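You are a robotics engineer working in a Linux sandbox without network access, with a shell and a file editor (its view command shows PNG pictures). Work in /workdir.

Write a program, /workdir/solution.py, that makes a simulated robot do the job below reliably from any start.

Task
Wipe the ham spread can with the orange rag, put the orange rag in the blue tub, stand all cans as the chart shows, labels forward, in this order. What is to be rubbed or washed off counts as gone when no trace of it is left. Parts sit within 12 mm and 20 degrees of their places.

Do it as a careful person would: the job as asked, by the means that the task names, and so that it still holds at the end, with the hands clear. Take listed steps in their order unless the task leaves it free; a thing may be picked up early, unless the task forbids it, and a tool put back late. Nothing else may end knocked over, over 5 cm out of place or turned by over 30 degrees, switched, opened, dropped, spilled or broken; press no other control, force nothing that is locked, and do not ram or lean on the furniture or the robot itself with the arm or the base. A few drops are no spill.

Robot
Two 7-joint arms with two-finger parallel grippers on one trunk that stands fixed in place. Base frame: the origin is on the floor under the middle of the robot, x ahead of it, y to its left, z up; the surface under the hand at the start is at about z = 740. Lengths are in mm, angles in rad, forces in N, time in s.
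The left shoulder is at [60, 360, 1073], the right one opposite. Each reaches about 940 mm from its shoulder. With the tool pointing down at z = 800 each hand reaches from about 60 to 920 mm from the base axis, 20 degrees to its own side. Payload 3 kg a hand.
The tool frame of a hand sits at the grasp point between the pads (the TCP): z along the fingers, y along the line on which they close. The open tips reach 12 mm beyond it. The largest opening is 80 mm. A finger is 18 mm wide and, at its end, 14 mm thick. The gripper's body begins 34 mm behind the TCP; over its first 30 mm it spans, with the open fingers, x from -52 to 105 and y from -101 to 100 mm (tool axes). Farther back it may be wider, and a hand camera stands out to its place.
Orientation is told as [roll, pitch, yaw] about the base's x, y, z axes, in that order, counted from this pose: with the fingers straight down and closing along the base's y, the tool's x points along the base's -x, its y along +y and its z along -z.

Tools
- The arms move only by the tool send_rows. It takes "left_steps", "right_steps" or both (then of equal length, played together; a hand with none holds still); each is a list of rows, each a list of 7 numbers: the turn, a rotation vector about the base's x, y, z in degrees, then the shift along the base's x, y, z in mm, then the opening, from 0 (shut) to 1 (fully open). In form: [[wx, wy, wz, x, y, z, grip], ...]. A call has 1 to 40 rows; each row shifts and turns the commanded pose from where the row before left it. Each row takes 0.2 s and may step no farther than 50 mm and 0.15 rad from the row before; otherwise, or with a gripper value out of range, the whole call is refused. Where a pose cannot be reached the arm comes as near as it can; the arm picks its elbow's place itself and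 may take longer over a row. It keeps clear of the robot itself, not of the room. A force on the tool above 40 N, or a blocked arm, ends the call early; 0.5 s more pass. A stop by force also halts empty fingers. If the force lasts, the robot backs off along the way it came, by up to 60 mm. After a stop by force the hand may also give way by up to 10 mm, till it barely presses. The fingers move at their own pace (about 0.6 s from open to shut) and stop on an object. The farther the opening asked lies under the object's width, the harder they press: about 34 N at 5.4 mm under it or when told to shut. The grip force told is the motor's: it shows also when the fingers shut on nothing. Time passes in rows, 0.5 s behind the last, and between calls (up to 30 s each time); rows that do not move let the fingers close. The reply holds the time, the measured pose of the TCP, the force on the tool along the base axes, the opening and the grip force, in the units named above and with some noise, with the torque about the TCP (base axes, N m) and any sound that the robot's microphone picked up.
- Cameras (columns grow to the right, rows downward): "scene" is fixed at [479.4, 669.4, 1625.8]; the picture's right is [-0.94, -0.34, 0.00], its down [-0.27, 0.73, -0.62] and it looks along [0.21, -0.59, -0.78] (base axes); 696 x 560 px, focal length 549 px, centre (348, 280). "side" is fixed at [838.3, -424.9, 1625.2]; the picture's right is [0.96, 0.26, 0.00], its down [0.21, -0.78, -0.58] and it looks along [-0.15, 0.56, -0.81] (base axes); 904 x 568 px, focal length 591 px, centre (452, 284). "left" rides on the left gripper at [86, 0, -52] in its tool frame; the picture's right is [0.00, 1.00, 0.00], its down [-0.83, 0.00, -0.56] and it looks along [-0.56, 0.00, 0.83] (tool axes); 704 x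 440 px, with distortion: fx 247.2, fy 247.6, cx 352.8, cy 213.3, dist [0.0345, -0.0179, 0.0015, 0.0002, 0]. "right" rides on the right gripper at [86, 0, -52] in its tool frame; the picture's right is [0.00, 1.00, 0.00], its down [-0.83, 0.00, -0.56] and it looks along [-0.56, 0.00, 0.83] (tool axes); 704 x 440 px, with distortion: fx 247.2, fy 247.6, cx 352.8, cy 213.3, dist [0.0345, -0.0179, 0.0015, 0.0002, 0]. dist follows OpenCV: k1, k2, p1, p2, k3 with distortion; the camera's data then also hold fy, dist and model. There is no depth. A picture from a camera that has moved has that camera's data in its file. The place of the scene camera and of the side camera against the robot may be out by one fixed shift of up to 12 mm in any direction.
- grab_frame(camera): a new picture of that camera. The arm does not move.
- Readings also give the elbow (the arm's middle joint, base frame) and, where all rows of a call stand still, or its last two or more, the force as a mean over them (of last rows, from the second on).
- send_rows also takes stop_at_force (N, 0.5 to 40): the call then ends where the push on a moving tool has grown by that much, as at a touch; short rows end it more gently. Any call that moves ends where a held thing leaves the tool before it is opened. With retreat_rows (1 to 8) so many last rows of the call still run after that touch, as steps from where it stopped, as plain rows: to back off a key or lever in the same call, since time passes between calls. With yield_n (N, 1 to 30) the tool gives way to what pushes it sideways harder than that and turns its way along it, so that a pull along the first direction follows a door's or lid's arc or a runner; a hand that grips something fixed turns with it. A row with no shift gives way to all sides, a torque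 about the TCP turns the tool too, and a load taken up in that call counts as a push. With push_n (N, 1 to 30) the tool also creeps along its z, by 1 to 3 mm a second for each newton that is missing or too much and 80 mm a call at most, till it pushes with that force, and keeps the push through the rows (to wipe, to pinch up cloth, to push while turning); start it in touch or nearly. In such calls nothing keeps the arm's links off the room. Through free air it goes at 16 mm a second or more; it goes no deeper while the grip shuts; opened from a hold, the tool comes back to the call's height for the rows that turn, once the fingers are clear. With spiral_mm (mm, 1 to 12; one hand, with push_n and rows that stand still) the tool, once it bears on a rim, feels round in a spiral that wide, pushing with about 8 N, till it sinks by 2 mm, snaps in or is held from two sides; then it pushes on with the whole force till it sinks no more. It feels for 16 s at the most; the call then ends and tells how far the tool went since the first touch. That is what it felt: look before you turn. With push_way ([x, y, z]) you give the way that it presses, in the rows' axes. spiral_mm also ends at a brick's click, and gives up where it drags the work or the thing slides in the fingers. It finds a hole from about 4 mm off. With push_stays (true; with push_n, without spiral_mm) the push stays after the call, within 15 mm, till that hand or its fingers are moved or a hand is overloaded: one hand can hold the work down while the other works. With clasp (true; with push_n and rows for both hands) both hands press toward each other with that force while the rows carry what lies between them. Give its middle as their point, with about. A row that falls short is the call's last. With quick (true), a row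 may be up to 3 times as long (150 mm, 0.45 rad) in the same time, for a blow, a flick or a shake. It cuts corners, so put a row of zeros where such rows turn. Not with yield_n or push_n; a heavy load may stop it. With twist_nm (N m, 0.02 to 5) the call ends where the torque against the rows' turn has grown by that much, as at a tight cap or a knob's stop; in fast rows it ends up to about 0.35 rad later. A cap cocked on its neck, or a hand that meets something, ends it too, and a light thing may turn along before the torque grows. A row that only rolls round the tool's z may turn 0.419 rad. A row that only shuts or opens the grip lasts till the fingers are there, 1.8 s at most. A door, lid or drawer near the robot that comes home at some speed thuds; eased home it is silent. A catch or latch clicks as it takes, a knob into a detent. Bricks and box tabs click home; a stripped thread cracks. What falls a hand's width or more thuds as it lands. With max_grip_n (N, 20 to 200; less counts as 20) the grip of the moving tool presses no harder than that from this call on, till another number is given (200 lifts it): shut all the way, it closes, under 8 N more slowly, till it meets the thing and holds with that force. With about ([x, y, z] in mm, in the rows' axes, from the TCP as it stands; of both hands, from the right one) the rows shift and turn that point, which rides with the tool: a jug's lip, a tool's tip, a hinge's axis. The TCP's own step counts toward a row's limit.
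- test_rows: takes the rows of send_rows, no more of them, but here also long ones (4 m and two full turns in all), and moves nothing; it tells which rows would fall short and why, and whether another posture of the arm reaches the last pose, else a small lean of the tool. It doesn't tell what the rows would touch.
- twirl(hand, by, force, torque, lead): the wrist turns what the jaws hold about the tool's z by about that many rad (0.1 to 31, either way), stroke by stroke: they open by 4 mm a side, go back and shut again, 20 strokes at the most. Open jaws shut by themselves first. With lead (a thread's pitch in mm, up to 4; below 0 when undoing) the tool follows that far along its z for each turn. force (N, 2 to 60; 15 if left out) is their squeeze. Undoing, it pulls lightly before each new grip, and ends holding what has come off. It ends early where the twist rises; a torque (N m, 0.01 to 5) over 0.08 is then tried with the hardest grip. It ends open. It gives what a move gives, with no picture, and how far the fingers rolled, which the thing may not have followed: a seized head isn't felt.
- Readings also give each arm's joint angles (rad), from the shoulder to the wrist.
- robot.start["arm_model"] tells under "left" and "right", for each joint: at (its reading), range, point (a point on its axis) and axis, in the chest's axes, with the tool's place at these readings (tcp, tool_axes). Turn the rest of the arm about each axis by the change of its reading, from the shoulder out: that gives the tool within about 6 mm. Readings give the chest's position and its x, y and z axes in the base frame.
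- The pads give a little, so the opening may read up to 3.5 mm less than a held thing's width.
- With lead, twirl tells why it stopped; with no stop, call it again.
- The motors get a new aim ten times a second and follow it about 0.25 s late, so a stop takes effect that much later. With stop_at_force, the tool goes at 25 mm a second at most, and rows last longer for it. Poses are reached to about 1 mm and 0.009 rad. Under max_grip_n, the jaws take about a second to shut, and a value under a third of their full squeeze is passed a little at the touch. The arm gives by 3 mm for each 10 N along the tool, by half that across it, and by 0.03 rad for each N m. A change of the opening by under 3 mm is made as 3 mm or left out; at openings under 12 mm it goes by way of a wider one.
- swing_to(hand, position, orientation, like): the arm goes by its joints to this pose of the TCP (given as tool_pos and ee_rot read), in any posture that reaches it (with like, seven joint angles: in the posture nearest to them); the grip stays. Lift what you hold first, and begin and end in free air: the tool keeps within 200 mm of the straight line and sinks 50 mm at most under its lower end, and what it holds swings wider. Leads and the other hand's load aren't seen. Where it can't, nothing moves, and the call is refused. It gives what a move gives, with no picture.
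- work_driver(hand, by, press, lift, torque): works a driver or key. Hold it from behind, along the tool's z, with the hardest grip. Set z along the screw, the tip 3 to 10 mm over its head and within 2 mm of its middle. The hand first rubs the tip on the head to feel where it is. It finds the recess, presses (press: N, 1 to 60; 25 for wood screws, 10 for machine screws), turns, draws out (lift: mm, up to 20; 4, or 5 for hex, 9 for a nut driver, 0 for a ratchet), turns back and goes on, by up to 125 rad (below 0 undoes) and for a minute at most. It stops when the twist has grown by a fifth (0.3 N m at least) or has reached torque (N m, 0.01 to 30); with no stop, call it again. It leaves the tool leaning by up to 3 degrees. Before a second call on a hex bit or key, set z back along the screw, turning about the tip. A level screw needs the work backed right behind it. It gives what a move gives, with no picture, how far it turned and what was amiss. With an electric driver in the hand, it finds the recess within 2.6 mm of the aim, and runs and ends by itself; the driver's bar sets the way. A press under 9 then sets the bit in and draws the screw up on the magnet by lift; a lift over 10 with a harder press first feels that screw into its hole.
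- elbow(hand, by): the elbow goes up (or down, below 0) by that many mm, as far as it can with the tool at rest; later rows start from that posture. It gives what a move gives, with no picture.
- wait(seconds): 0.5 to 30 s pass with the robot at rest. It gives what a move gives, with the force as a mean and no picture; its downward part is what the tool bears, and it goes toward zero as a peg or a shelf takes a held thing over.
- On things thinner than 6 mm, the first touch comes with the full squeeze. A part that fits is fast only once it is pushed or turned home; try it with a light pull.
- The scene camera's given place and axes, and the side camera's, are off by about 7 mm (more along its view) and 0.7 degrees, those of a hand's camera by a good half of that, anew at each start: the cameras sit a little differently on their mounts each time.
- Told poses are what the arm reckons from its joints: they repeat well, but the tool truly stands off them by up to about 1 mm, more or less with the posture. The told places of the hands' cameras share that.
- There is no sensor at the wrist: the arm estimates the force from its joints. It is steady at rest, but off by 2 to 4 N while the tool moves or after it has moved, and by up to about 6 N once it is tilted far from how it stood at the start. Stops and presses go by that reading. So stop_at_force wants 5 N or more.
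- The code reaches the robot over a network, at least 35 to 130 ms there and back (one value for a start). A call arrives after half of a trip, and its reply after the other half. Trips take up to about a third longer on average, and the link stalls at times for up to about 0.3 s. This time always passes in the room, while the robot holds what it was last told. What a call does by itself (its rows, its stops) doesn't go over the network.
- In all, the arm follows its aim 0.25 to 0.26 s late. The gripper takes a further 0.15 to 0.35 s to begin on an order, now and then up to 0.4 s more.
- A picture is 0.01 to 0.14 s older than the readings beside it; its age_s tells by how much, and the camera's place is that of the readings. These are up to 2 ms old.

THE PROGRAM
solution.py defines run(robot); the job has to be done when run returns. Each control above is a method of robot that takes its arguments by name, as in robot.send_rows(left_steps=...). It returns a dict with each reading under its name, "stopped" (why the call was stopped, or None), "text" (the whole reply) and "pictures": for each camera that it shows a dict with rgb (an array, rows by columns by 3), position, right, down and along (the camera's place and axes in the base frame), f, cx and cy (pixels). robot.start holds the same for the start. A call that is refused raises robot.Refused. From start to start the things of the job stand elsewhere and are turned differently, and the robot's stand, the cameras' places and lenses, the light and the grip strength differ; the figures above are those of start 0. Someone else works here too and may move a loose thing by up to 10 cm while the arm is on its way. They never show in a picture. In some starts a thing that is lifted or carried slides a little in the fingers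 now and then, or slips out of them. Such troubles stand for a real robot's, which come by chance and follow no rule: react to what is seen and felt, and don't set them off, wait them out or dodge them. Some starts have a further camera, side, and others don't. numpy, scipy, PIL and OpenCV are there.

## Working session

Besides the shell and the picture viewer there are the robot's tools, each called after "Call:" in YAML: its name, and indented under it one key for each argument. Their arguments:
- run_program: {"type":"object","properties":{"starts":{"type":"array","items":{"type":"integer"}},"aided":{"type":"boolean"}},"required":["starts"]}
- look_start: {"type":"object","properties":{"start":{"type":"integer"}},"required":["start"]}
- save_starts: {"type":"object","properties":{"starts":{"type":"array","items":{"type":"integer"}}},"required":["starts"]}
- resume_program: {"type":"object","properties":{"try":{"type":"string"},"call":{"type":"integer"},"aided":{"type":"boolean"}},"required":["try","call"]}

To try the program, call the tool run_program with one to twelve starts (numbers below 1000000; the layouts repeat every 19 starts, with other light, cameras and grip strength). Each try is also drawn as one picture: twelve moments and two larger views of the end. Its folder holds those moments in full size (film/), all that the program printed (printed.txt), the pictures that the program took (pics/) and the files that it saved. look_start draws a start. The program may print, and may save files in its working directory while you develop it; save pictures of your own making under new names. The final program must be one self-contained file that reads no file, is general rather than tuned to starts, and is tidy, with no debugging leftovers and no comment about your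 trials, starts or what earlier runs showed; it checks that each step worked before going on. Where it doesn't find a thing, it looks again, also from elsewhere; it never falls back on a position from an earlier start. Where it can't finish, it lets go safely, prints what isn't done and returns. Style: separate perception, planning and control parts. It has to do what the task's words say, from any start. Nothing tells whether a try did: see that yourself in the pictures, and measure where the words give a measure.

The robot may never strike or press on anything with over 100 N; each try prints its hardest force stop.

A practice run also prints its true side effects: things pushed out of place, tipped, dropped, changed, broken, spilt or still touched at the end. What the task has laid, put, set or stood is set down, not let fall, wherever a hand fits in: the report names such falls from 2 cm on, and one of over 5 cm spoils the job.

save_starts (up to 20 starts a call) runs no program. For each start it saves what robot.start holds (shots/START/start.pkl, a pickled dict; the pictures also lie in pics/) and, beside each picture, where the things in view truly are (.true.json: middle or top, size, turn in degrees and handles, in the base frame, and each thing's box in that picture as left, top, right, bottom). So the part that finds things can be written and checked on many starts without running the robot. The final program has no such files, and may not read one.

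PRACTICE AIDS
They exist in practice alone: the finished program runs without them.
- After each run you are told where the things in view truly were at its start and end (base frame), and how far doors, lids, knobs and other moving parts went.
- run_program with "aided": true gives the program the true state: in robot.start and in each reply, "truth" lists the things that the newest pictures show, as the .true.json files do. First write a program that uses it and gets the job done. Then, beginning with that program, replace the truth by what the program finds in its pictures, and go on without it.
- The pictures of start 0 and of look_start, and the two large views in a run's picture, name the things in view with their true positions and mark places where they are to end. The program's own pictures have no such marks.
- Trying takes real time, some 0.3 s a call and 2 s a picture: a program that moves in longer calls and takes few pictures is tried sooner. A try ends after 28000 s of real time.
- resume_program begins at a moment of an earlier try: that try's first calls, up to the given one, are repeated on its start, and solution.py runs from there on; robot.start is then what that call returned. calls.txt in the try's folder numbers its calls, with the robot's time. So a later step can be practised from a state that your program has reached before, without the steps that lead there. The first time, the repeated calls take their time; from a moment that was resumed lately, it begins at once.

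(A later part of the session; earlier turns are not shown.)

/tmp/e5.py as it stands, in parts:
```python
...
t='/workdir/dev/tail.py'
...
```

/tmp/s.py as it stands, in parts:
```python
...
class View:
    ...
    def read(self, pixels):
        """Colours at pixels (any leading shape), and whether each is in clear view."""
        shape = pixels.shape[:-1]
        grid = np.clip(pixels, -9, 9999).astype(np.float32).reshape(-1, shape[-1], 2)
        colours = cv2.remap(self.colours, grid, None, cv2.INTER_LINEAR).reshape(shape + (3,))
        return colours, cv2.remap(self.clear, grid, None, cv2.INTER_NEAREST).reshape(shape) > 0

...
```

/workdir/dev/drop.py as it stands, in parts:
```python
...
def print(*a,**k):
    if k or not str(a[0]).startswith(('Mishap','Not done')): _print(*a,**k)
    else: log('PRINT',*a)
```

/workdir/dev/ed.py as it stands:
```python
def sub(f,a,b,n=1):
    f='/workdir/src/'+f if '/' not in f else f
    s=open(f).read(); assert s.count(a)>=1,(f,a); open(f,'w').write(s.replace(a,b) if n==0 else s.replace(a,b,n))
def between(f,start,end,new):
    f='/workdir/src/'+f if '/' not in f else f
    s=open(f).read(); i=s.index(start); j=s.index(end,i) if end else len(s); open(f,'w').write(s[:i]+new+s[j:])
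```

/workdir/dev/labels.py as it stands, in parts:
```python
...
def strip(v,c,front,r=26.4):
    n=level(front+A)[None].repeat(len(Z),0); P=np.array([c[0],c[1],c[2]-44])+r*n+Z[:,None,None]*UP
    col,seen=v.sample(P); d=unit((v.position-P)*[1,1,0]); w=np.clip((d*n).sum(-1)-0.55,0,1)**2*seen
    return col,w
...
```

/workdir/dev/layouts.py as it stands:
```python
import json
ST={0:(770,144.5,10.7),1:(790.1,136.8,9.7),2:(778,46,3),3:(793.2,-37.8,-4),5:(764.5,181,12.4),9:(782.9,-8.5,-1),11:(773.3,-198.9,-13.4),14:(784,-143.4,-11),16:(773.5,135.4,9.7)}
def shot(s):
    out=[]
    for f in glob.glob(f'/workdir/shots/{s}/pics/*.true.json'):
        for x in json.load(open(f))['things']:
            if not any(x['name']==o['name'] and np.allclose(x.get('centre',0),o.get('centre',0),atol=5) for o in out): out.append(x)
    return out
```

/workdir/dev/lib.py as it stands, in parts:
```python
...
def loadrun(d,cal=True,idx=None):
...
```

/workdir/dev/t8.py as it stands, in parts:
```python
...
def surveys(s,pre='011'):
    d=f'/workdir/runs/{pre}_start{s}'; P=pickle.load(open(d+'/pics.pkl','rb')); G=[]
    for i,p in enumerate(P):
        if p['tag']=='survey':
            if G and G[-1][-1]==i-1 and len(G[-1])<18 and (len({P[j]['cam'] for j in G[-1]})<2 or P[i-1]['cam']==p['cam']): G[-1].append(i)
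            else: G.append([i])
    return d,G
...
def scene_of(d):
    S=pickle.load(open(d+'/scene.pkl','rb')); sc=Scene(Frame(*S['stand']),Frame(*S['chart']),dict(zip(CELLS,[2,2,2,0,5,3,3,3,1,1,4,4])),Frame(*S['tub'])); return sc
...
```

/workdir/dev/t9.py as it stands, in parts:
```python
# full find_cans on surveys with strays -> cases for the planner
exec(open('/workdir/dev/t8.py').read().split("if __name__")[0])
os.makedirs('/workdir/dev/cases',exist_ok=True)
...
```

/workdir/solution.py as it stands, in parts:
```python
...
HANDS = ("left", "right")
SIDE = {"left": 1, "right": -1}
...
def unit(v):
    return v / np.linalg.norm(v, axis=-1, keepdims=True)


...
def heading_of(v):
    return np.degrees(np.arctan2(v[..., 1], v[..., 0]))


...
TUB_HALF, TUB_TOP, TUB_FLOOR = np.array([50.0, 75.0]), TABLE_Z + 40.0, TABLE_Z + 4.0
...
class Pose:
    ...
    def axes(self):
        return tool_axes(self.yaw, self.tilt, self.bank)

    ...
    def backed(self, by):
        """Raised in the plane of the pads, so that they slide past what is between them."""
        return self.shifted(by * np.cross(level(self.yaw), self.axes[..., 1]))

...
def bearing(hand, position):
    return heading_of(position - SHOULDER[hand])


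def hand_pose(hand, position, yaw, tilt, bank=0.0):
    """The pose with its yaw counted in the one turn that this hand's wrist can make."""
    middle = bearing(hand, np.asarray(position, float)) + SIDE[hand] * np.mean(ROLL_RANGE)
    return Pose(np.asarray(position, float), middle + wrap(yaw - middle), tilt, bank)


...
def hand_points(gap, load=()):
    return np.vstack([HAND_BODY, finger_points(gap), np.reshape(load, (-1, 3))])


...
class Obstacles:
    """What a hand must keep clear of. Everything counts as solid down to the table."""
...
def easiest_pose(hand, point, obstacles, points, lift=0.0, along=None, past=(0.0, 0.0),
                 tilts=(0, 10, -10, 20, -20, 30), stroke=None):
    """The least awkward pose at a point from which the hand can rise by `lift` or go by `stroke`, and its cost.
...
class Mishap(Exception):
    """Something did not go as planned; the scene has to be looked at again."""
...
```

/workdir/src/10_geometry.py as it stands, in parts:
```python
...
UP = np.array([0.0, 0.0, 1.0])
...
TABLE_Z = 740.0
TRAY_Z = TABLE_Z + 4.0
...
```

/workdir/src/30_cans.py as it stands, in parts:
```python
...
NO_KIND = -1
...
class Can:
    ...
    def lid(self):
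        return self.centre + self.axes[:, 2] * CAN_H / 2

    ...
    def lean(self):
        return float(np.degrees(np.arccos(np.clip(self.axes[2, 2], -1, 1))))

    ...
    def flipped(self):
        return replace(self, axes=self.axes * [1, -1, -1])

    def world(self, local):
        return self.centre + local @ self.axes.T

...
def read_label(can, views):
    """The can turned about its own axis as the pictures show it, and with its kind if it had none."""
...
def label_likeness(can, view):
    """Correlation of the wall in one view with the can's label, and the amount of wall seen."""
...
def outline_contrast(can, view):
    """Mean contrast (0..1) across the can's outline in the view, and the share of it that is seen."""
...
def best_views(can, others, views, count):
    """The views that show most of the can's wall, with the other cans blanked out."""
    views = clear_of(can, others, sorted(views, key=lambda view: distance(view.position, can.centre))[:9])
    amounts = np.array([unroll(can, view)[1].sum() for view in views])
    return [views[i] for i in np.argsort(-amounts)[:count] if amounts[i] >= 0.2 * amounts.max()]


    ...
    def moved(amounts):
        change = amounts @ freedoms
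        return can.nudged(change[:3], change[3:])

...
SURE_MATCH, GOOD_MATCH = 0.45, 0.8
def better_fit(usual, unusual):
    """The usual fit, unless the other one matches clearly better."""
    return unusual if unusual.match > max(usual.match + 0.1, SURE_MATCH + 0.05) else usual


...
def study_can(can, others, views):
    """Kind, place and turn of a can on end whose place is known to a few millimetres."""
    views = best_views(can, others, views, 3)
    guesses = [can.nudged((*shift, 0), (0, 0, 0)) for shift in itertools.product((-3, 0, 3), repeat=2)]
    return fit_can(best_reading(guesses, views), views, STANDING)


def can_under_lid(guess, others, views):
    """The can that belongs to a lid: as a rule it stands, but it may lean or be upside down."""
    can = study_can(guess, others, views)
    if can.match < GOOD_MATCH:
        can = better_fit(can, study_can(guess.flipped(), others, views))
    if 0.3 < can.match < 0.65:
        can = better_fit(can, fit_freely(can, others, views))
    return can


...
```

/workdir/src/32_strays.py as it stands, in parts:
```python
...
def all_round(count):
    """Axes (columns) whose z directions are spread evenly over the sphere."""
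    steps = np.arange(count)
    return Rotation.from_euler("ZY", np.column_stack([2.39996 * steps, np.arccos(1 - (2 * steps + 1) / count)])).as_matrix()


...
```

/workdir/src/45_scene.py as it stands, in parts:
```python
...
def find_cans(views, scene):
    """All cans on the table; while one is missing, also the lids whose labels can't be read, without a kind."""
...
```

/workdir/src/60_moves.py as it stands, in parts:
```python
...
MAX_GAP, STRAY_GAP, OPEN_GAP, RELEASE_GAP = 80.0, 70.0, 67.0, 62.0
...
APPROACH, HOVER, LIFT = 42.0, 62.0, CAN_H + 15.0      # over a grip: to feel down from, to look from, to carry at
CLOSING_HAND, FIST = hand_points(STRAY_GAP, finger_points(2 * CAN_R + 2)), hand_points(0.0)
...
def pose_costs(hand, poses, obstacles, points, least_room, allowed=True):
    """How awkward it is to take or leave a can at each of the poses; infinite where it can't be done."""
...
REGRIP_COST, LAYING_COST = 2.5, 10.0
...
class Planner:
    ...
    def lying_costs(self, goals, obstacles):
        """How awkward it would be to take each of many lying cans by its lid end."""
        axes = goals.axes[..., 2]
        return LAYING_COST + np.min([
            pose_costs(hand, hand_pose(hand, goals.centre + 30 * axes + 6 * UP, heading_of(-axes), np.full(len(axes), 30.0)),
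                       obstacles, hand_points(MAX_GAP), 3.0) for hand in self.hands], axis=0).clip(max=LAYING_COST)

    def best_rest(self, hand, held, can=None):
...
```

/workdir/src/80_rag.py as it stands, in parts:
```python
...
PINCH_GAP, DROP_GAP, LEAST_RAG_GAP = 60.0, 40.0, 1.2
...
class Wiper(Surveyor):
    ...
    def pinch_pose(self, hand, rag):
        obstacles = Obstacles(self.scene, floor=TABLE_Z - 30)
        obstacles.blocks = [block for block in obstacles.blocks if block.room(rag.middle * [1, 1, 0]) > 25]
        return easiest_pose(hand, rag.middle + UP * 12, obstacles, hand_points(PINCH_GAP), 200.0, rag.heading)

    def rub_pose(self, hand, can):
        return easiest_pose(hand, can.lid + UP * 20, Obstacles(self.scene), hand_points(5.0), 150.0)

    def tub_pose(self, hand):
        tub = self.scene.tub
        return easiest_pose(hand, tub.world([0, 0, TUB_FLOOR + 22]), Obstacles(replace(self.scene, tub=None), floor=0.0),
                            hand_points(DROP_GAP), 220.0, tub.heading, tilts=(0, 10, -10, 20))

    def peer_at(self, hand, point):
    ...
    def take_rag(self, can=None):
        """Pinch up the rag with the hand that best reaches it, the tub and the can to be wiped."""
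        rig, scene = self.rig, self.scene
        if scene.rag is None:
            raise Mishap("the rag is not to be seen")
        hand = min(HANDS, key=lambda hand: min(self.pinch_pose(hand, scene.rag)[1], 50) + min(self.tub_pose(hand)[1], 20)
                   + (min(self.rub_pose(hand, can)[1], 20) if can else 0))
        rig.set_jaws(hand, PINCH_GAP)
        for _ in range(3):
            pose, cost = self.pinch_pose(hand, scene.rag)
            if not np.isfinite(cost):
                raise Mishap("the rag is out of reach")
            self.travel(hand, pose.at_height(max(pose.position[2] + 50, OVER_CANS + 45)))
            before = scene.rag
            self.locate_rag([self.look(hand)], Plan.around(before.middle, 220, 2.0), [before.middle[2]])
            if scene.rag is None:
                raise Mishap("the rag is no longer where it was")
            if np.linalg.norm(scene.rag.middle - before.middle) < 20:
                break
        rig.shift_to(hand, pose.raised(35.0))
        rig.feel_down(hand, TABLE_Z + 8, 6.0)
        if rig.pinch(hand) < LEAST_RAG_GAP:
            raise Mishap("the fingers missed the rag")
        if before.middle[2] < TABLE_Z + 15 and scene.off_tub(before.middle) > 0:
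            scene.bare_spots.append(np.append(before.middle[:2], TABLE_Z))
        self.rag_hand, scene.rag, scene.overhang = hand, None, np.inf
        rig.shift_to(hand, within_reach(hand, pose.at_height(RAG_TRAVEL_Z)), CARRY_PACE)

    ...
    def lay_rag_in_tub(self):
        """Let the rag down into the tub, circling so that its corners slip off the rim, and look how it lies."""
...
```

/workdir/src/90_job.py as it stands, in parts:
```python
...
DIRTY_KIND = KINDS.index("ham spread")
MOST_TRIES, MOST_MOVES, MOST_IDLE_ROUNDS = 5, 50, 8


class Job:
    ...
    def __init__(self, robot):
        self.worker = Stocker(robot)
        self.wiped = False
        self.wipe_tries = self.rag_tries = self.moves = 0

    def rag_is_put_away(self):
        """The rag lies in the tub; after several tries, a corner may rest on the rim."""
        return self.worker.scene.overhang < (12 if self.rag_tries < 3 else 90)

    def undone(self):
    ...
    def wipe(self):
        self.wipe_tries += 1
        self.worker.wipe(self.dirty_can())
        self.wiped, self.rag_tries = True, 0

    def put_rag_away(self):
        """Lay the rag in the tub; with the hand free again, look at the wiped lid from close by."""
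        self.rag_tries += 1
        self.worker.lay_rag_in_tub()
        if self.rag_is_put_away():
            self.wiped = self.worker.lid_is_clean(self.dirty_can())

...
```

```bash
cd /workdir && python3 - <<'E'
import sys; sys.path.insert(0,'/workdir/dev')
from ed import *
sub('90_job.py','''        self.wiped = False
''','''        self.wiped = self.rim_seen_clear = False
''')
sub('90_job.py','''        """The rag lies in the tub; after several tries, a corner may rest on the rim."""
        return self.worker.scene.overhang < (12 if self.rag_tries < 3 else 90)
''','''        """The rag lies in the tub. The rim is judged strictly until it has been seen clear from close by."""
        strict = not self.rim_seen_clear and self.rag_tries < 3
        return self.worker.scene.overhang < (RIM_CLEAR if strict else CORNER_ON_RIM)
''')
sub('90_job.py','''MOST_TRIES, MOST_MOVES, MOST_IDLE_ROUNDS = 5, 50, 8
''','''MOST_TRIES, MOST_MOVES, MOST_IDLE_ROUNDS = 5, 50, 8
RIM_CLEAR, CORNER_ON_RIM = 12.0, 90.0                 # mm of the tub's rim that are hidden
''')
sub('90_job.py','''        self.wiped, self.rag_tries = True, 0
''','''        self.wiped, self.rim_seen_clear, self.rag_tries = True, False, 0
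''')
sub('90_job.py','''        self.worker.lay_rag_in_tub()
''','''        self.worker.lay_rag_in_tub()
        self.rim_seen_clear = self.worker.scene.overhang < RIM_CLEAR
''')
between('30_cans.py','def can_under_lid','    if 0.3 < can.match < 0.65','''def can_under_lid(guess, others, views):
    """The can that belongs to a lid. Unlike the guess, it may stand on the bare table, be upside down or lean."""
    can = study_can(guess, others, views)
    for unusual in (replace(guess, centre=guess.centre + UP * (TABLE_Z - TRAY_Z)), guess.flipped()):
        if can.match < GOOD_MATCH:
            can = better_fit(can, study_can(unusual, others, views))
''')
E
grep -n "find_cans" runs/015_start209/log.txt | cut -c1-600; cat dev/lib.py | head -60; cat dev/t9.py | head -40
```

```text
19:  find_cans 12 4:[829.7 -99.4 788. ]-161/0.90 2:[ 842.2 -182.5  788. ]-22/0.88 3:[ 759.9 -194.9  788. ]-91/0.88 5:[669.1 378.8 788. ]166/0.86 4:[751.8 387.2 788. ]-160/0.86 2:[ 678.  -206.9  788. ]153/0.85 0:[ 747.8 -111.6  788. ]-156/0.84 2:[742.6 471.5 788. ]116/0.83 3:[660.1 462.5 788. ]-139/0.81 3:[833.4 397.  788. ]144/0.76 1:[ 665.6 -123.9  788. ]128/0.72 1:[825.1 480.2 788. ]-65/0.66
142:  find_cans 12 4:[829.8 -99.  788. ]-161/0.95 2:[715.5  93.7 806. ]-169/0.91 2:[685.6 250.2 806. ]-169/0.90 5:[668.8 379.  788. ]167/0.90 4:[751.6 387.5 788. ]-159/0.89 3:[ 760.1 -194.7  788. ]-91/0.87 0:[729.8  16.9 806. ]-170/0.87 3:[659.9 462.3 788. ]-139/0.83 1:[825.1 480.6 788. ]-63/0.79 3:[834. 397. 788.]142/0.78 1:[ 665.6 -123.8  788. ]129/0.73 2:[556.9 265.7 788. ]99/0.65
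318:  find_cans 12 5:[749.1 260.9 828. ]-170/0.93 2:[700.8 171.6 806. ]-170/0.91 2:[686.  249.6 806. ]-170/0.90 2:[715.6  93.2 806. ]-170/0.90 4:[854.8  39.9 850. ]-170/0.89 4:[840.9 118.5 850. ]-169/0.87 3:[764.6 186.4 828. ]-169/0.86 3:[793.4  28.1 828. ]-170/0.85 0:[729.9  16.7 806. ]-170/0.85 3:[777.9 105.8 828. ]-170/0.82 1:[826.9 195.9 850. ]-169/0.73 1:[811.4 274.  850. ]-170/0.73
import glob,pickle,sys,time
sys.path.insert(0,'/workdir/dev')
from show import sheet
for f in sorted(glob.glob('/workdir/src/*.py')): exec(compile(open(f).read(),f,'exec'))
np.set_printoptions(precision=2,suppress=True,linewidth=160)
def mkview(p,mounts):
    if p['rgb'] is None: p['rgb']=cv2.imdecode(p['png'],1)
    h=p['cam']; s=p['state']
    v=View(p,h,(np.array(s[h+'_tool_pos']),Rotation.from_euler('xyz',s[h+'_ee_rot']).as_matrix()@TOOL_DOWN),s[h+'_finger_gap'],mounts[h]); v.tag=p['tag']; v.rgb=p['rgb']; v.truth=p.get('truth'); return v
def loadrun(d,cal=True,idx=None):
    import os
    P=[p for p in pickle.load(open(d+'/pics.pkl','rb')) if p['cam'] in HANDS]
    if idx is not None: P=[P[i] for i in idx]
    mounts={h:np.zeros(6) for h in HANDS}
    V=[mkview(p,mounts) for p in P]
    if cal:
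        if os.path.exists(d+'/mounts.npy') and cal!='fresh':
            m=np.load(d+'/mounts.npy'); mounts['left'][:]=m[0]; mounts['right'][:]=m[1]
        else:
            t=time.time(); n=calibrate([v for v in V if v.tag in('start','survey')],mounts); print('cal',n,round(time.time()-t,1),[np.r_[m[:3],np.degrees(m[3:])] for m in mounts.values()])
            np.save(d+'/mounts.npy',np.array([mounts['left'],mounts['right']]))
        for v in V: v.refresh()
    return V,mounts
def frompics(d,tags):
    import json,os
    P=[]
    for f in sorted(glob.glob(d+'/pics/*_left.json')+glob.glob(d+'/pics/*_right.json')):
        p=json.load(open(f)); h=f.split('_')[-1][:-5]; p['rgb']=cv2.imread(f[:-4]+'png')[...,::-1].copy(); p['cam']=h
        C=np.stack([p['right'],p['down'],p['along']],1); M=np.array([[0,1,0],[-0.8271,0,-0.5621],[-0.5621,0,0.8271]]).T
        R=Rotation.from_matrix(C@M.T).as_matrix(); tcp=np.array(p['position'])-R@[86,0,-52]
        p['state']={h+'_tool_pos':tcp,h+'_ee_rot':Rotation.from_matrix(R@TOOL_DOWN).as_euler('xyz'),h+'_finger_gap':80}; p['tag']=tags(len(P)); P.append(p)
    pickle.dump(P,open(d+'/pics.pkl','wb'))
def things(V,name=None):
    out=[]
    for v in V:
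        t=v.truth; t=(t['things'] if isinstance(t,dict) else t) or []
        for x in t:
            if (name is None or name in x['name']) and not any(x['name']==o['name'] and np.allclose(x.get('centre',0),o.get('centre',0),atol=5) for o in out): out.append(x)
    return out
def truecans(V): return [Can.standing([*x['centre'][:2],x['centre'][2]-44],x['yaw']-90,KINDS.index(x['name'][:-4])) for x in things(V,' can')]
# full find_cans on surveys with strays -> cases for the planner
exec(open('/workdir/dev/t8.py').read().split("if __name__")[0])
os.makedirs('/workdir/dev/cases',exist_ok=True)
for a in sys.argv[1:]:
    pre,s,*only=a.split(':'); d,G=surveys(s,pre); sc=scene_of(d); last=None
    V,_=loadrun(d,idx=G[0]); sc.cans=truecans(V); sc.trays=find_trays(sc); spots=[c.foot for c in sc.cans]; rag=np.r_[things(V,'orange rag')[0]['centre'][:2],740.]
    for gi,g in enumerate(G):
        if gi==0 or only and str(gi) not in only: continue
        V,_=loadrun(d,idx=g); T=truth_of(V)
        mk=lambda x:Can(np.array(x['centre']),turn_z(x['yaw']-90),KINDS.index(x['name'][:-4]))
        up=[x for x in T if x['tilt']<2 and (x['centre'][2]<790 or sc.cell_of(mk(x)))]; st=[x for x in T if x not in up]
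        if not os.environ.get("ALL") and last is not None and all(any(np.linalg.norm(np.subtract(x['centre'],o['centre']))<15 for o in last) for x in st) or not st: continue
        last=st; t=time.time(); sc.cans=[]; cans=find_cans(V,sc); t=time.time()-t; out=[]
        for x in T:
            c=min(cans,key=lambda c:distance(c.centre,np.array(x['centre']))); e=distance(c.centre,np.array(x['centre']))
            if e>20: out.append(f"MISSED {x['name'][:7]} {x['centre']} {x['tilt']}")
            elif x in st or e>4 or c.name!=x['name'] or c.kind<0 or c.lean>2 or abs(wrap(c.front-x['yaw']+90))>5: out.append(f"{'' if x in st else 'ODD '}{x['name'][:7]}/{c.kind} e{e:.1f} L{c.lean:.0f}/{x['tilt']} m{c.match:.2f}")
        out+=[f"FALSE {c.kind} {c.centre} L{c.lean:.0f} m{c.match:.2f}" for c in cans if all(distance(c.centre,np.array(x['centre']))>20 for x in T)]
        print(a,gi,f'{t:.0f}s',len(T),'|'.join(out),flush=True)
        pickle.dump(dict(d=d,cans=[astuple(c) for c in cans],trays=[(f.origin,f.heading,h) for f,h in sc.trays],spots=[rag]+spots),open(f'/workdir/dev/cases/{pre}_{s}_{gi}.pkl','wb'))
```

```bash
cd /workdir && export OMP_NUM_THREADS=1 && (timeout 560 python3 dev/t_plan.py 0 1 2 3 4 5 6 7 8 9 > /tmp/p1.txt 2>&1 & timeout 560 python3 dev/t_plan.py 10 11 12 13 14 15 16 17 18 > /tmp/p2.txt 2>&1; wait); cat /tmp/p1.txt /tmp/p2.txt | cut -c1-260
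```

```text
0 17s 13 r0>03|l2>00|r2>02|r2>* t12|l2>01|l5>10|l3>11|l3>12|r3>13 t12|l1>20|l1>21|l4>22 t12|r4>23 t37
1 19s 13 l2>00|r0>03|r2>02 t12|r2>* t12|l2>01|l5>10|l3>11|l3>12|r3>13 t22|l1>20|l1>21 t12|l4>22 t22|r4>23 t45 d15
2 15s 12 r2>02|r0>03|l2>00|r2>01 d15|l5>10|l3>11|r3>13|l3>12 t12 d15|l1>20 t12|r4>23 t22|l1>21 t12|l4>22 t22 d15
3 26s 15 r2>02|r0>03|l2>00|r2>* t12|l2>01|r3>13|l5>10|l3>11 t12|l3>* t12|r3>12|r4>23 t12|l1>20 t22|l4>*|r4>22 t22 d15|r1>21 t-30 d11
4 22s 13 r2>02|r0>03|l2>00|r2>01 t12|l5>10|l3>11|r3>13 t12|l3>12 t12 d15|r4>23 t22|l1>20 t12|l1>21 t30|l4>*|l4>22 t30 d11
5 18s 13 l2>00|r0>03|l2>02|r2>*|l2>01|l5>10|l3>12|l3>11|r3>13 t22|l1>20|l1>21|l4>22 t-12|l4>23 t22 d15
6 24s 15 r2>02|r0>03|l2>00|r2>01|r3>13|l5>10|l3>11 t-12|l3>*|r3>12 t12|l1>20 t22|r4>23 t12|l4>*|r4>22 t22 d15|l1>*|l1>21 t30 d11
7 27s 15 r2>02|l2>00|r0>03|r2>01 d15|r3>13|l5>10 t12|l3>*|r3>12 t12|l3>11 t12 d15|r4>23 t12|l1>20 t30|l4>*|r4>22 t22 d15|l1>*|l1>21 t-45 d11
8 16s 13 r2>02|r0>03|l2>00|r2>01 d15|l5>10|l3>11|r3>13|l3>12 t12 d11|l1>20 t12|r4>23 t22|l4>22 t22 d15|l1>* t12|l1>21 t12
9 22s 14 r2>01|r0>03|l2>00|r2>02 d15|l5>10|r3>13|l3>11|l3>* t12|r3>12|r4>23 t12|l1>20 t12|l1>21 t22|l4>*|r4>22 t22 d15
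10 17s 12 r2>02|r0>03|l2>00|r2>01 d15|l5>10|r3>13|l3>11|l3>12 t12 d15|r4>23 t12|l1>20 t-12|l1>21 t30|l4>22 t-37
11 18s 14 r2>00|r0>03|r2>02 d15|l2>01 t12|r3>13|r5>10|r3>11 t12|l3>* t22 d15|r3>12|r4>23|r1>21 t12|r4>22 t12|l1>* t22|r1>20 t22 d15
12 19s 13 r2>02|r0>03|l2>00|r2>01 d15|l5>10|l3>11|r3>13|l3>12 t12 d15|l1>20 t-12|r4>23 t22|l4>22 t-30|r1>*|l1>21 t22 d15
13 14s 13 r2>02|r0>03|l2>00|r2>01 t12|l5>10|l3>11|r3>13|l3>12 t12 d15|l1>20 t12|r4>23 t22|l4>22 t22 d15|l1>* t12|l1>21 t12
14 29s 16 r2>01|r0>03|l2>00|r2>02 d15|r3>13|l5>10 t22|l3>*|r3>12|r4>23|r1>21 t12|l4>* t12|l3>* t37|l3>11 t22|r4>22 t12|l1>* t30|r1>20 t30
15 16s 13 r2>02|r0>03|l2>00|r2>01 d15|l5>10|r3>13|l3>11|l3>12 t12 d15|l1>20 t12|r4>23 t22|l1>21 t22|l4>*|r4>22 t22
16 16s 13 r0>03|l2>00|r2>02|r2>* t12|l2>01|l5>10|l3>11|l3>12|r3>13 t12|l1>20|l4>22 t12|l1>21 t22 d15|r4>23 t37
17 14s 12 r0>03|r2>02|l2>00|r2>01 t12 d15|l5>10|l3>11|r3>13 t12|l3>12 t12 d15|l1>20 t12|r4>23 t22|l1>21 t12|l4>22 t22 d15
18 25s 14 r2>02|r0>03|l2>00|r2>01 d15|r3>13|l5>10|l3>11 t-12|l3>*|r3>12 t12|r4>23 t12|l1>20 t22|l4>*|r4>22 t22|l1>21 t-22 d15
```

```bash
cd /workdir && export OMP_NUM_THREADS=1 && sed -n 1,25p dev/t8.py | cut -c1-220 && cat > dev/t14.py <<'E'
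exec(open('/workdir/dev/t8.py').read().split("if __name__")[0])
for a in sys.argv[1:]:
    pre,s,gi=a.split(':'); d,G=surveys(s,pre); sc=scene_of(d)
    V,_=loadrun(d,idx=G[int(gi)]); t=time.time(); o=find_cans(V,sc)
    print(a,f'{time.time()-t:.0f}s',len(o),' '.join(f"{c.kind}:{c.centre.round(1)}{c.front:.0f}/{c.match:.2f}" for c in o))
E
python3 dev/t14.py 015:209:0 015:209:1 015:209:2
```

```text
exec(open('/workdir/dev/lib.py').read())
import os
DEBUG=bool(os.environ.get('D'))
def surveys(s,pre='011'):
    d=f'/workdir/runs/{pre}_start{s}'; P=pickle.load(open(d+'/pics.pkl','rb')); G=[]
    for i,p in enumerate(P):
        if p['tag']=='survey':
            if G and G[-1][-1]==i-1 and len(G[-1])<18 and (len({P[j]['cam'] for j in G[-1]})<2 or P[i-1]['cam']==p['cam']): G[-1].append(i)
            else: G.append([i])
    return d,G
def truth_of(V):
    T=[]
    for v in V[::-1]:
        for x in v.truth or []:
            if x['name'].endswith(' can') and x['centre'][2]>700 and not any(x['name']==o['name'] and np.linalg.norm(np.subtract(x['centre'],o['centre']))<45 for o in T): T.append(x)
    return T
def scene_of(d):
    S=pickle.load(open(d+'/scene.pkl','rb')); sc=Scene(Frame(*S['stand']),Frame(*S['chart']),dict(zip(CELLS,[2,2,2,0,5,3,3,3,1,1,4,4])),Frame(*S['tub'])); return sc
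if __name__=='__main__':
  for s in sys.argv[1:]:
    s,*only=map(int,s.split(':')); d,G=surveys(s); done=[]; sc=scene_of(d)
    for gi,g in enumerate(G):
        if gi==0 or only and gi not in only: continue
        V,_=loadrun(d,idx=g); T=truth_of(V)
        mk=lambda x:Can(np.array(x['centre']),turn_z(x['yaw']-90),KINDS.index(x['name'][:-4]))
015:209:0 8s 12 4:[829.7 -99.3 788. ]-161/0.90 2:[ 842.2 -182.5  788. ]-22/0.88 3:[ 759.9 -194.8  788. ]-91/0.88 5:[669.  378.7 788. ]166/0.86 4:[751.7 387.1 788. ]-160/0.85 2:[ 678.  -206.9  788. ]154/0.84 0:[ 747.8 -111.7  788. ]-156/0.84 2:[742.5 471.6 788. ]116/0.82 3:[660.2 462.5 788. ]-139/0.81 3:[833.4 397.  788. ]144/0.76 1:[ 665.6 -123.8  788. ]128/0.71 1:[825.2 480.2 788. ]-65/0.65
015:209:1 9s 12 4:[829.8 -99.  788. ]-161/0.95 2:[715.4  93.8 806. ]-169/0.91 2:[685.6 250.3 806. ]-169/0.90 5:[668.8 379.  788. ]167/0.90 2:[555.6 264.1 784. ]102/0.89 4:[751.6 387.4 788. ]-160/0.89 3:[ 760.2 -194.7  788. ]-91/0.87 0:[729.8  16.9 806. ]-170/0.87 3:[659.9 462.3 788. ]-139/0.83 1:[825.1 480.5 788. ]-63/0.79 3:[834. 397. 788.]142/0.78 1:[ 665.7 -123.7  788. ]129/0.72
015:209:2 7s 12 5:[749.1 260.9 828. ]-170/0.93 2:[700.8 171.6 806. ]-170/0.91 2:[686.1 249.7 806. ]-170/0.90 2:[715.6  93.3 806. ]-170/0.90 4:[854.8  39.8 850. ]-170/0.89 4:[840.9 118.4 850. ]-169/0.87 3:[764.7 186.5 828. ]-169/0.86 3:[793.3  28.1 828. ]-170/0.85 0:[729.9  16.7 806. ]-170/0.85 3:[778.  105.9 828. ]-170/0.82 1:[826.9 195.8 850. ]-169/0.73 1:[811.4 274.  850. ]-170/0.72
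```

```bash
cd /workdir && cat src/*.py > solution.py && cat > dev/lint.py <<'E'
import ast,re,collections,builtins
s=open('/workdir/solution.py').read(); t=ast.parse(s)
loads=collections.Counter()
for n in ast.walk(t):
    if isinstance(n,ast.Name) and isinstance(n.ctx,ast.Load): loads[n.id]+=1
    if isinstance(n,ast.Attribute) and isinstance(n.ctx,ast.Load): loads[n.attr]+=1
defs=[]
def targets(x):
    if isinstance(x,ast.Name): yield x.id
    elif isinstance(x,(ast.Tuple,ast.List)):
        for e in x.elts: yield from targets(e)
for n in t.body:
    if isinstance(n,(ast.FunctionDef,ast.ClassDef)): defs.append(n.name)
    if isinstance(n,ast.ClassDef):
        for m in n.body:
            if isinstance(m,ast.FunctionDef): defs.append(m.name)
            if isinstance(m,ast.AnnAssign): defs.append(m.target.id)
    if isinstance(n,ast.Assign):
        for x in n.targets: defs+=list(targets(x))
    if isinstance(n,(ast.Import,ast.ImportFrom)): defs+=[(a.asname or a.name) for a in n.names]
print('unused',[d for d in defs if not loads[d] and not d.startswith('__')])
top=[n.name for n in t.body if isinstance(n,(ast.FunctionDef,ast.ClassDef))]
print('dupes',[k for k,v in collections.Counter(top).items() if v>1])
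known=set(defs)|set(dir(builtins))
for f in ast.walk(t):
    if isinstance(f,ast.FunctionDef):
        st={n.id for n in ast.walk(f) if isinstance(n,ast.Name) and isinstance(n.ctx,ast.Store)}|{a.arg for a in f.args.args}
        ld={n.id for n in ast.walk(f) if isinstance(n,ast.Name) and isinstance(n.ctx,ast.Load)}
        u=st-ld-{'_','self','cls'}
        if u: print('unused local',f.name,u)
for f in t.body:
    st={n.id for n in ast.walk(f) if isinstance(n,ast.Name) and isinstance(n.ctx,ast.Store)}|{n.arg for n in ast.walk(f) if isinstance(n,ast.arg)}|{n.name for n in ast.walk(f) if isinstance(n,ast.FunctionDef)}
    ld={n.id for n in ast.walk(f) if isinstance(n,ast.Name) and isinstance(n.ctx,ast.Load)}
    if ld-st-known: print('undefined',getattr(f,'name',f.lineno),ld-st-known)
    sh=(st-{getattr(f,'name','')})&set(top) if not isinstance(f,ast.Assign) else set()
    if sh: print('shadows',getattr(f,'name',''),sh)
for i,l in enumerate(s.split('\n'),1):
    if len(l)>120: print(i,len(l),l.strip()[:150])
E
python3 dev/lint.py; grep -nE "start [0-9]|trial|earlier run|debug|TODO" solution.py | grep -v "^[0-9]*:[A-Za-z0-9+/=]*$" | head
```

```text
unused []
dupes []
undefined Job {'trouble'}
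shadows Job {'run'}
751 121 marked.colours = cv2.GaussianBlur(np.dstack([odds[index] * (view.clear > 0)] * 3).astype(np.float32), (0, 0), 11)
762 124 return Rotation.from_euler("ZY", np.column_stack([2.39996 * steps, np.arccos(1 - (2 * steps + 1) / count)])).as_matrix()
785 127 weight = np.clip(2.5 * np.sum(toward * unit(eye)[:, None], -1) - 1, 0, 1) * seen.reshape(*likeness.shape, -1).mean(-1) ** 3
815 135 if can.match > SURE_MATCH + 0.1 and read_label(replace(can, kind=NO_KIND), best_views(can, others, views, 4)).kind == kind:
1570 127 costs = [pose_costs(hand, poses.backed(by), obstacles, CLOSING_HAND, 1.5, allowed) for by in (0.0, APPROACH / 2, APPROACH)]
1683 125 pose_costs(hand, hand_pose(hand, goals.centre + 30 * axes + 6 * UP, heading_of(-axes), np.full(len(axes), 30.0)),
2014 122 poses.append(hand_pose(hand, place, SIDE[hand] * yaw + bearing(hand, place) - bearing(hand, usual), tilt))
2108 121 return easiest_pose(hand, tub.world([0, 0, TUB_FLOOR + 22]), Obstacles(replace(self.scene, tub=None), floor=0.0),
2124 121 hand = min(HANDS, key=lambda hand: min(self.pinch_pose(hand, scene.rag)[1], 50) + min(self.tub_pose(hand)[1], 20)
582:        trial = moved(amounts)
584:            (a * label_likeness(trial, view)[0] if a > 0.03 else 0) + b * outline_contrast(trial, view)[0]
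```

```bash
cd /workdir && python3 - <<'E'
import sys; sys.path.insert(0,'/workdir/dev')
from ed import *
sub('32_strays.py','''        marked.colours = cv2.GaussianBlur(np.dstack([odds[index] * (view.clear > 0)] * 3).astype(np.float32), (0, 0), 11)
''','''        spot_odds = (odds[index] * (view.clear > 0)).astype(np.float32)
        marked.colours = np.dstack([cv2.GaussianBlur(spot_odds, (0, 0), 11)] * 3)
''')
sub('32_strays.py','''    steps = np.arange(count)
    return Rotation.from_euler("ZY", np.column_stack([2.39996 * steps, np.arccos(1 - (2 * steps + 1) / count)])).as_matrix()
''','''    steps, golden_angle = np.arange(count), np.pi * (3 - np.sqrt(5))
    angles = np.column_stack([golden_angle * steps, np.arccos(1 - (2 * steps + 1) / count)])
    return Rotation.from_euler("ZY", angles).as_matrix()
''')
sub('32_strays.py','''    weight = np.clip(2.5 * np.sum(toward * unit(eye)[:, None], -1) - 1, 0, 1) * seen.reshape(*likeness.shape, -1).mean(-1) ** 3
    return likeness, weight
''','''    facing = np.clip(2.5 * np.sum(toward * unit(eye)[:, None], -1) - 1, 0, 1)
    return likeness, facing * seen.reshape(*likeness.shape, -1).mean(-1) ** 3
''')
sub('32_strays.py','''            if can.match > SURE_MATCH + 0.1 and read_label(replace(can, kind=NO_KIND), best_views(can, others, views, 4)).kind == kind:
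''','''            if (can.match > SURE_MATCH + 0.1
                    and read_label(replace(can, kind=NO_KIND), best_views(can, others, views, 4)).kind == kind):
''')
sub('60_moves.py','''    costs = [pose_costs(hand, poses.backed(by), obstacles, CLOSING_HAND, 1.5, allowed) for by in (0.0, APPROACH / 2, APPROACH)]
''','''    costs = [pose_costs(hand, poses.backed(by), obstacles, CLOSING_HAND, 1.5, allowed)
             for by in (0.0, APPROACH / 2, APPROACH)]
''')
sub('60_moves.py','''        axes = goals.axes[..., 2]
        return LAYING_COST + np.min([
            pose_costs(hand, hand_pose(hand, goals.centre + 30 * axes + 6 * UP, heading_of(-axes), np.full(len(axes), 30.0)),
                       obstacles, hand_points(MAX_GAP), 3.0) for hand in self.hands], axis=0).clip(max=LAYING_COST)
''','''        axes = goals.axes[..., 2]
        grip = goals.centre + 30 * axes + 6 * UP, heading_of(-axes), np.full(len(axes), 30.0)
        costs = [pose_costs(hand, hand_pose(hand, *grip), obstacles, hand_points(MAX_GAP), 3.0) for hand in self.hands]
        return LAYING_COST + np.min(costs, axis=0).clip(max=LAYING_COST)
''')
sub('75_looking.py','''                poses.append(hand_pose(hand, place, SIDE[hand] * yaw + bearing(hand, place) - bearing(hand, usual), tilt))
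''','''                swing = bearing(hand, place) - bearing(hand, usual)
                poses.append(hand_pose(hand, place, SIDE[hand] * yaw + swing, tilt))
''')
sub('80_rag.py','''        tub = self.scene.tub
        return easiest_pose(hand, tub.world([0, 0, TUB_FLOOR + 22]), Obstacles(replace(self.scene, tub=None), floor=0.0),
                            hand_points(DROP_GAP), 220.0, tub.heading, tilts=(0, 10, -10, 20))
''','''        tub, obstacles = self.scene.tub, Obstacles(replace(self.scene, tub=None), floor=0.0)
        return easiest_pose(hand, tub.world([0, 0, TUB_FLOOR + 22]), obstacles, hand_points(DROP_GAP), 220.0,
                            tub.heading, tilts=(0, 10, -10, 20))
''')
sub('80_rag.py','''        rig, scene = self.rig, self.scene
        if scene.rag is None:
            raise Mishap("the rag is not to be seen")
        hand = min(HANDS, key=lambda hand: min(self.pinch_pose(hand, scene.rag)[1], 50) + min(self.tub_pose(hand)[1], 20)
                   + (min(self.rub_pose(hand, can)[1], 20) if can else 0))
''','''        def effort(hand):
            return (min(self.pinch_pose(hand, scene.rag)[1], 50) + min(self.tub_pose(hand)[1], 20)
                    + (min(self.rub_pose(hand, can)[1], 20) if can else 0))

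        rig, scene = self.rig, self.scene
        if scene.rag is None:
            raise Mishap("the rag is not to be seen")
        hand = min(HANDS, key=effort)
''')
sub('30_cans.py','''        trial = moved(amounts)
        return 0.004 * amounts @ amounts - sum(
            (a * label_likeness(trial, view)[0] if a > 0.03 else 0) + b * outline_contrast(trial, view)[0]
''','''        guess = moved(amounts)
        return 0.004 * amounts @ amounts - sum(
            (a * label_likeness(guess, view)[0] if a > 0.03 else 0) + b * outline_contrast(guess, view)[0]
''')
E
cat src/*.py > solution.py && python3 dev/lint.py && python3 -c "import solution" && wc solution.py && tail -5 solution.py && OMP_NUM_THREADS=1 timeout 500 python3 dev/t9.py 011:120 011:136 | cut -c1-200
```

```text
unused []
dupes []
undefined Job {'trouble'}
shadows Job {'run'}
  2484  13542 125157 solution.py
            print("Not done:", part)


def run(robot):
    Job(robot).run()
011:120 5 17s 12 ham spr/0 e0.7 L65/66 m0.86
011:120 6 23s 12 ham spr/0 e0.6 L65/66 m0.86|tomato /2 e0.3 L92/92 m0.87
011:136 2 16s 12 tomato /2 e0.9 L91/90 m0.87
011:136 3 23s 12 tomato /2 e1.6 L113/113 m0.85|tomato /2 e0.9 L90/90 m0.89
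011:136 6 33s 12 tomato /2 e1.5 L113/113 m0.84|herring/3 e1.1 L1/0 m0.84|tomato /2 e0.9 L90/90 m0.89
```

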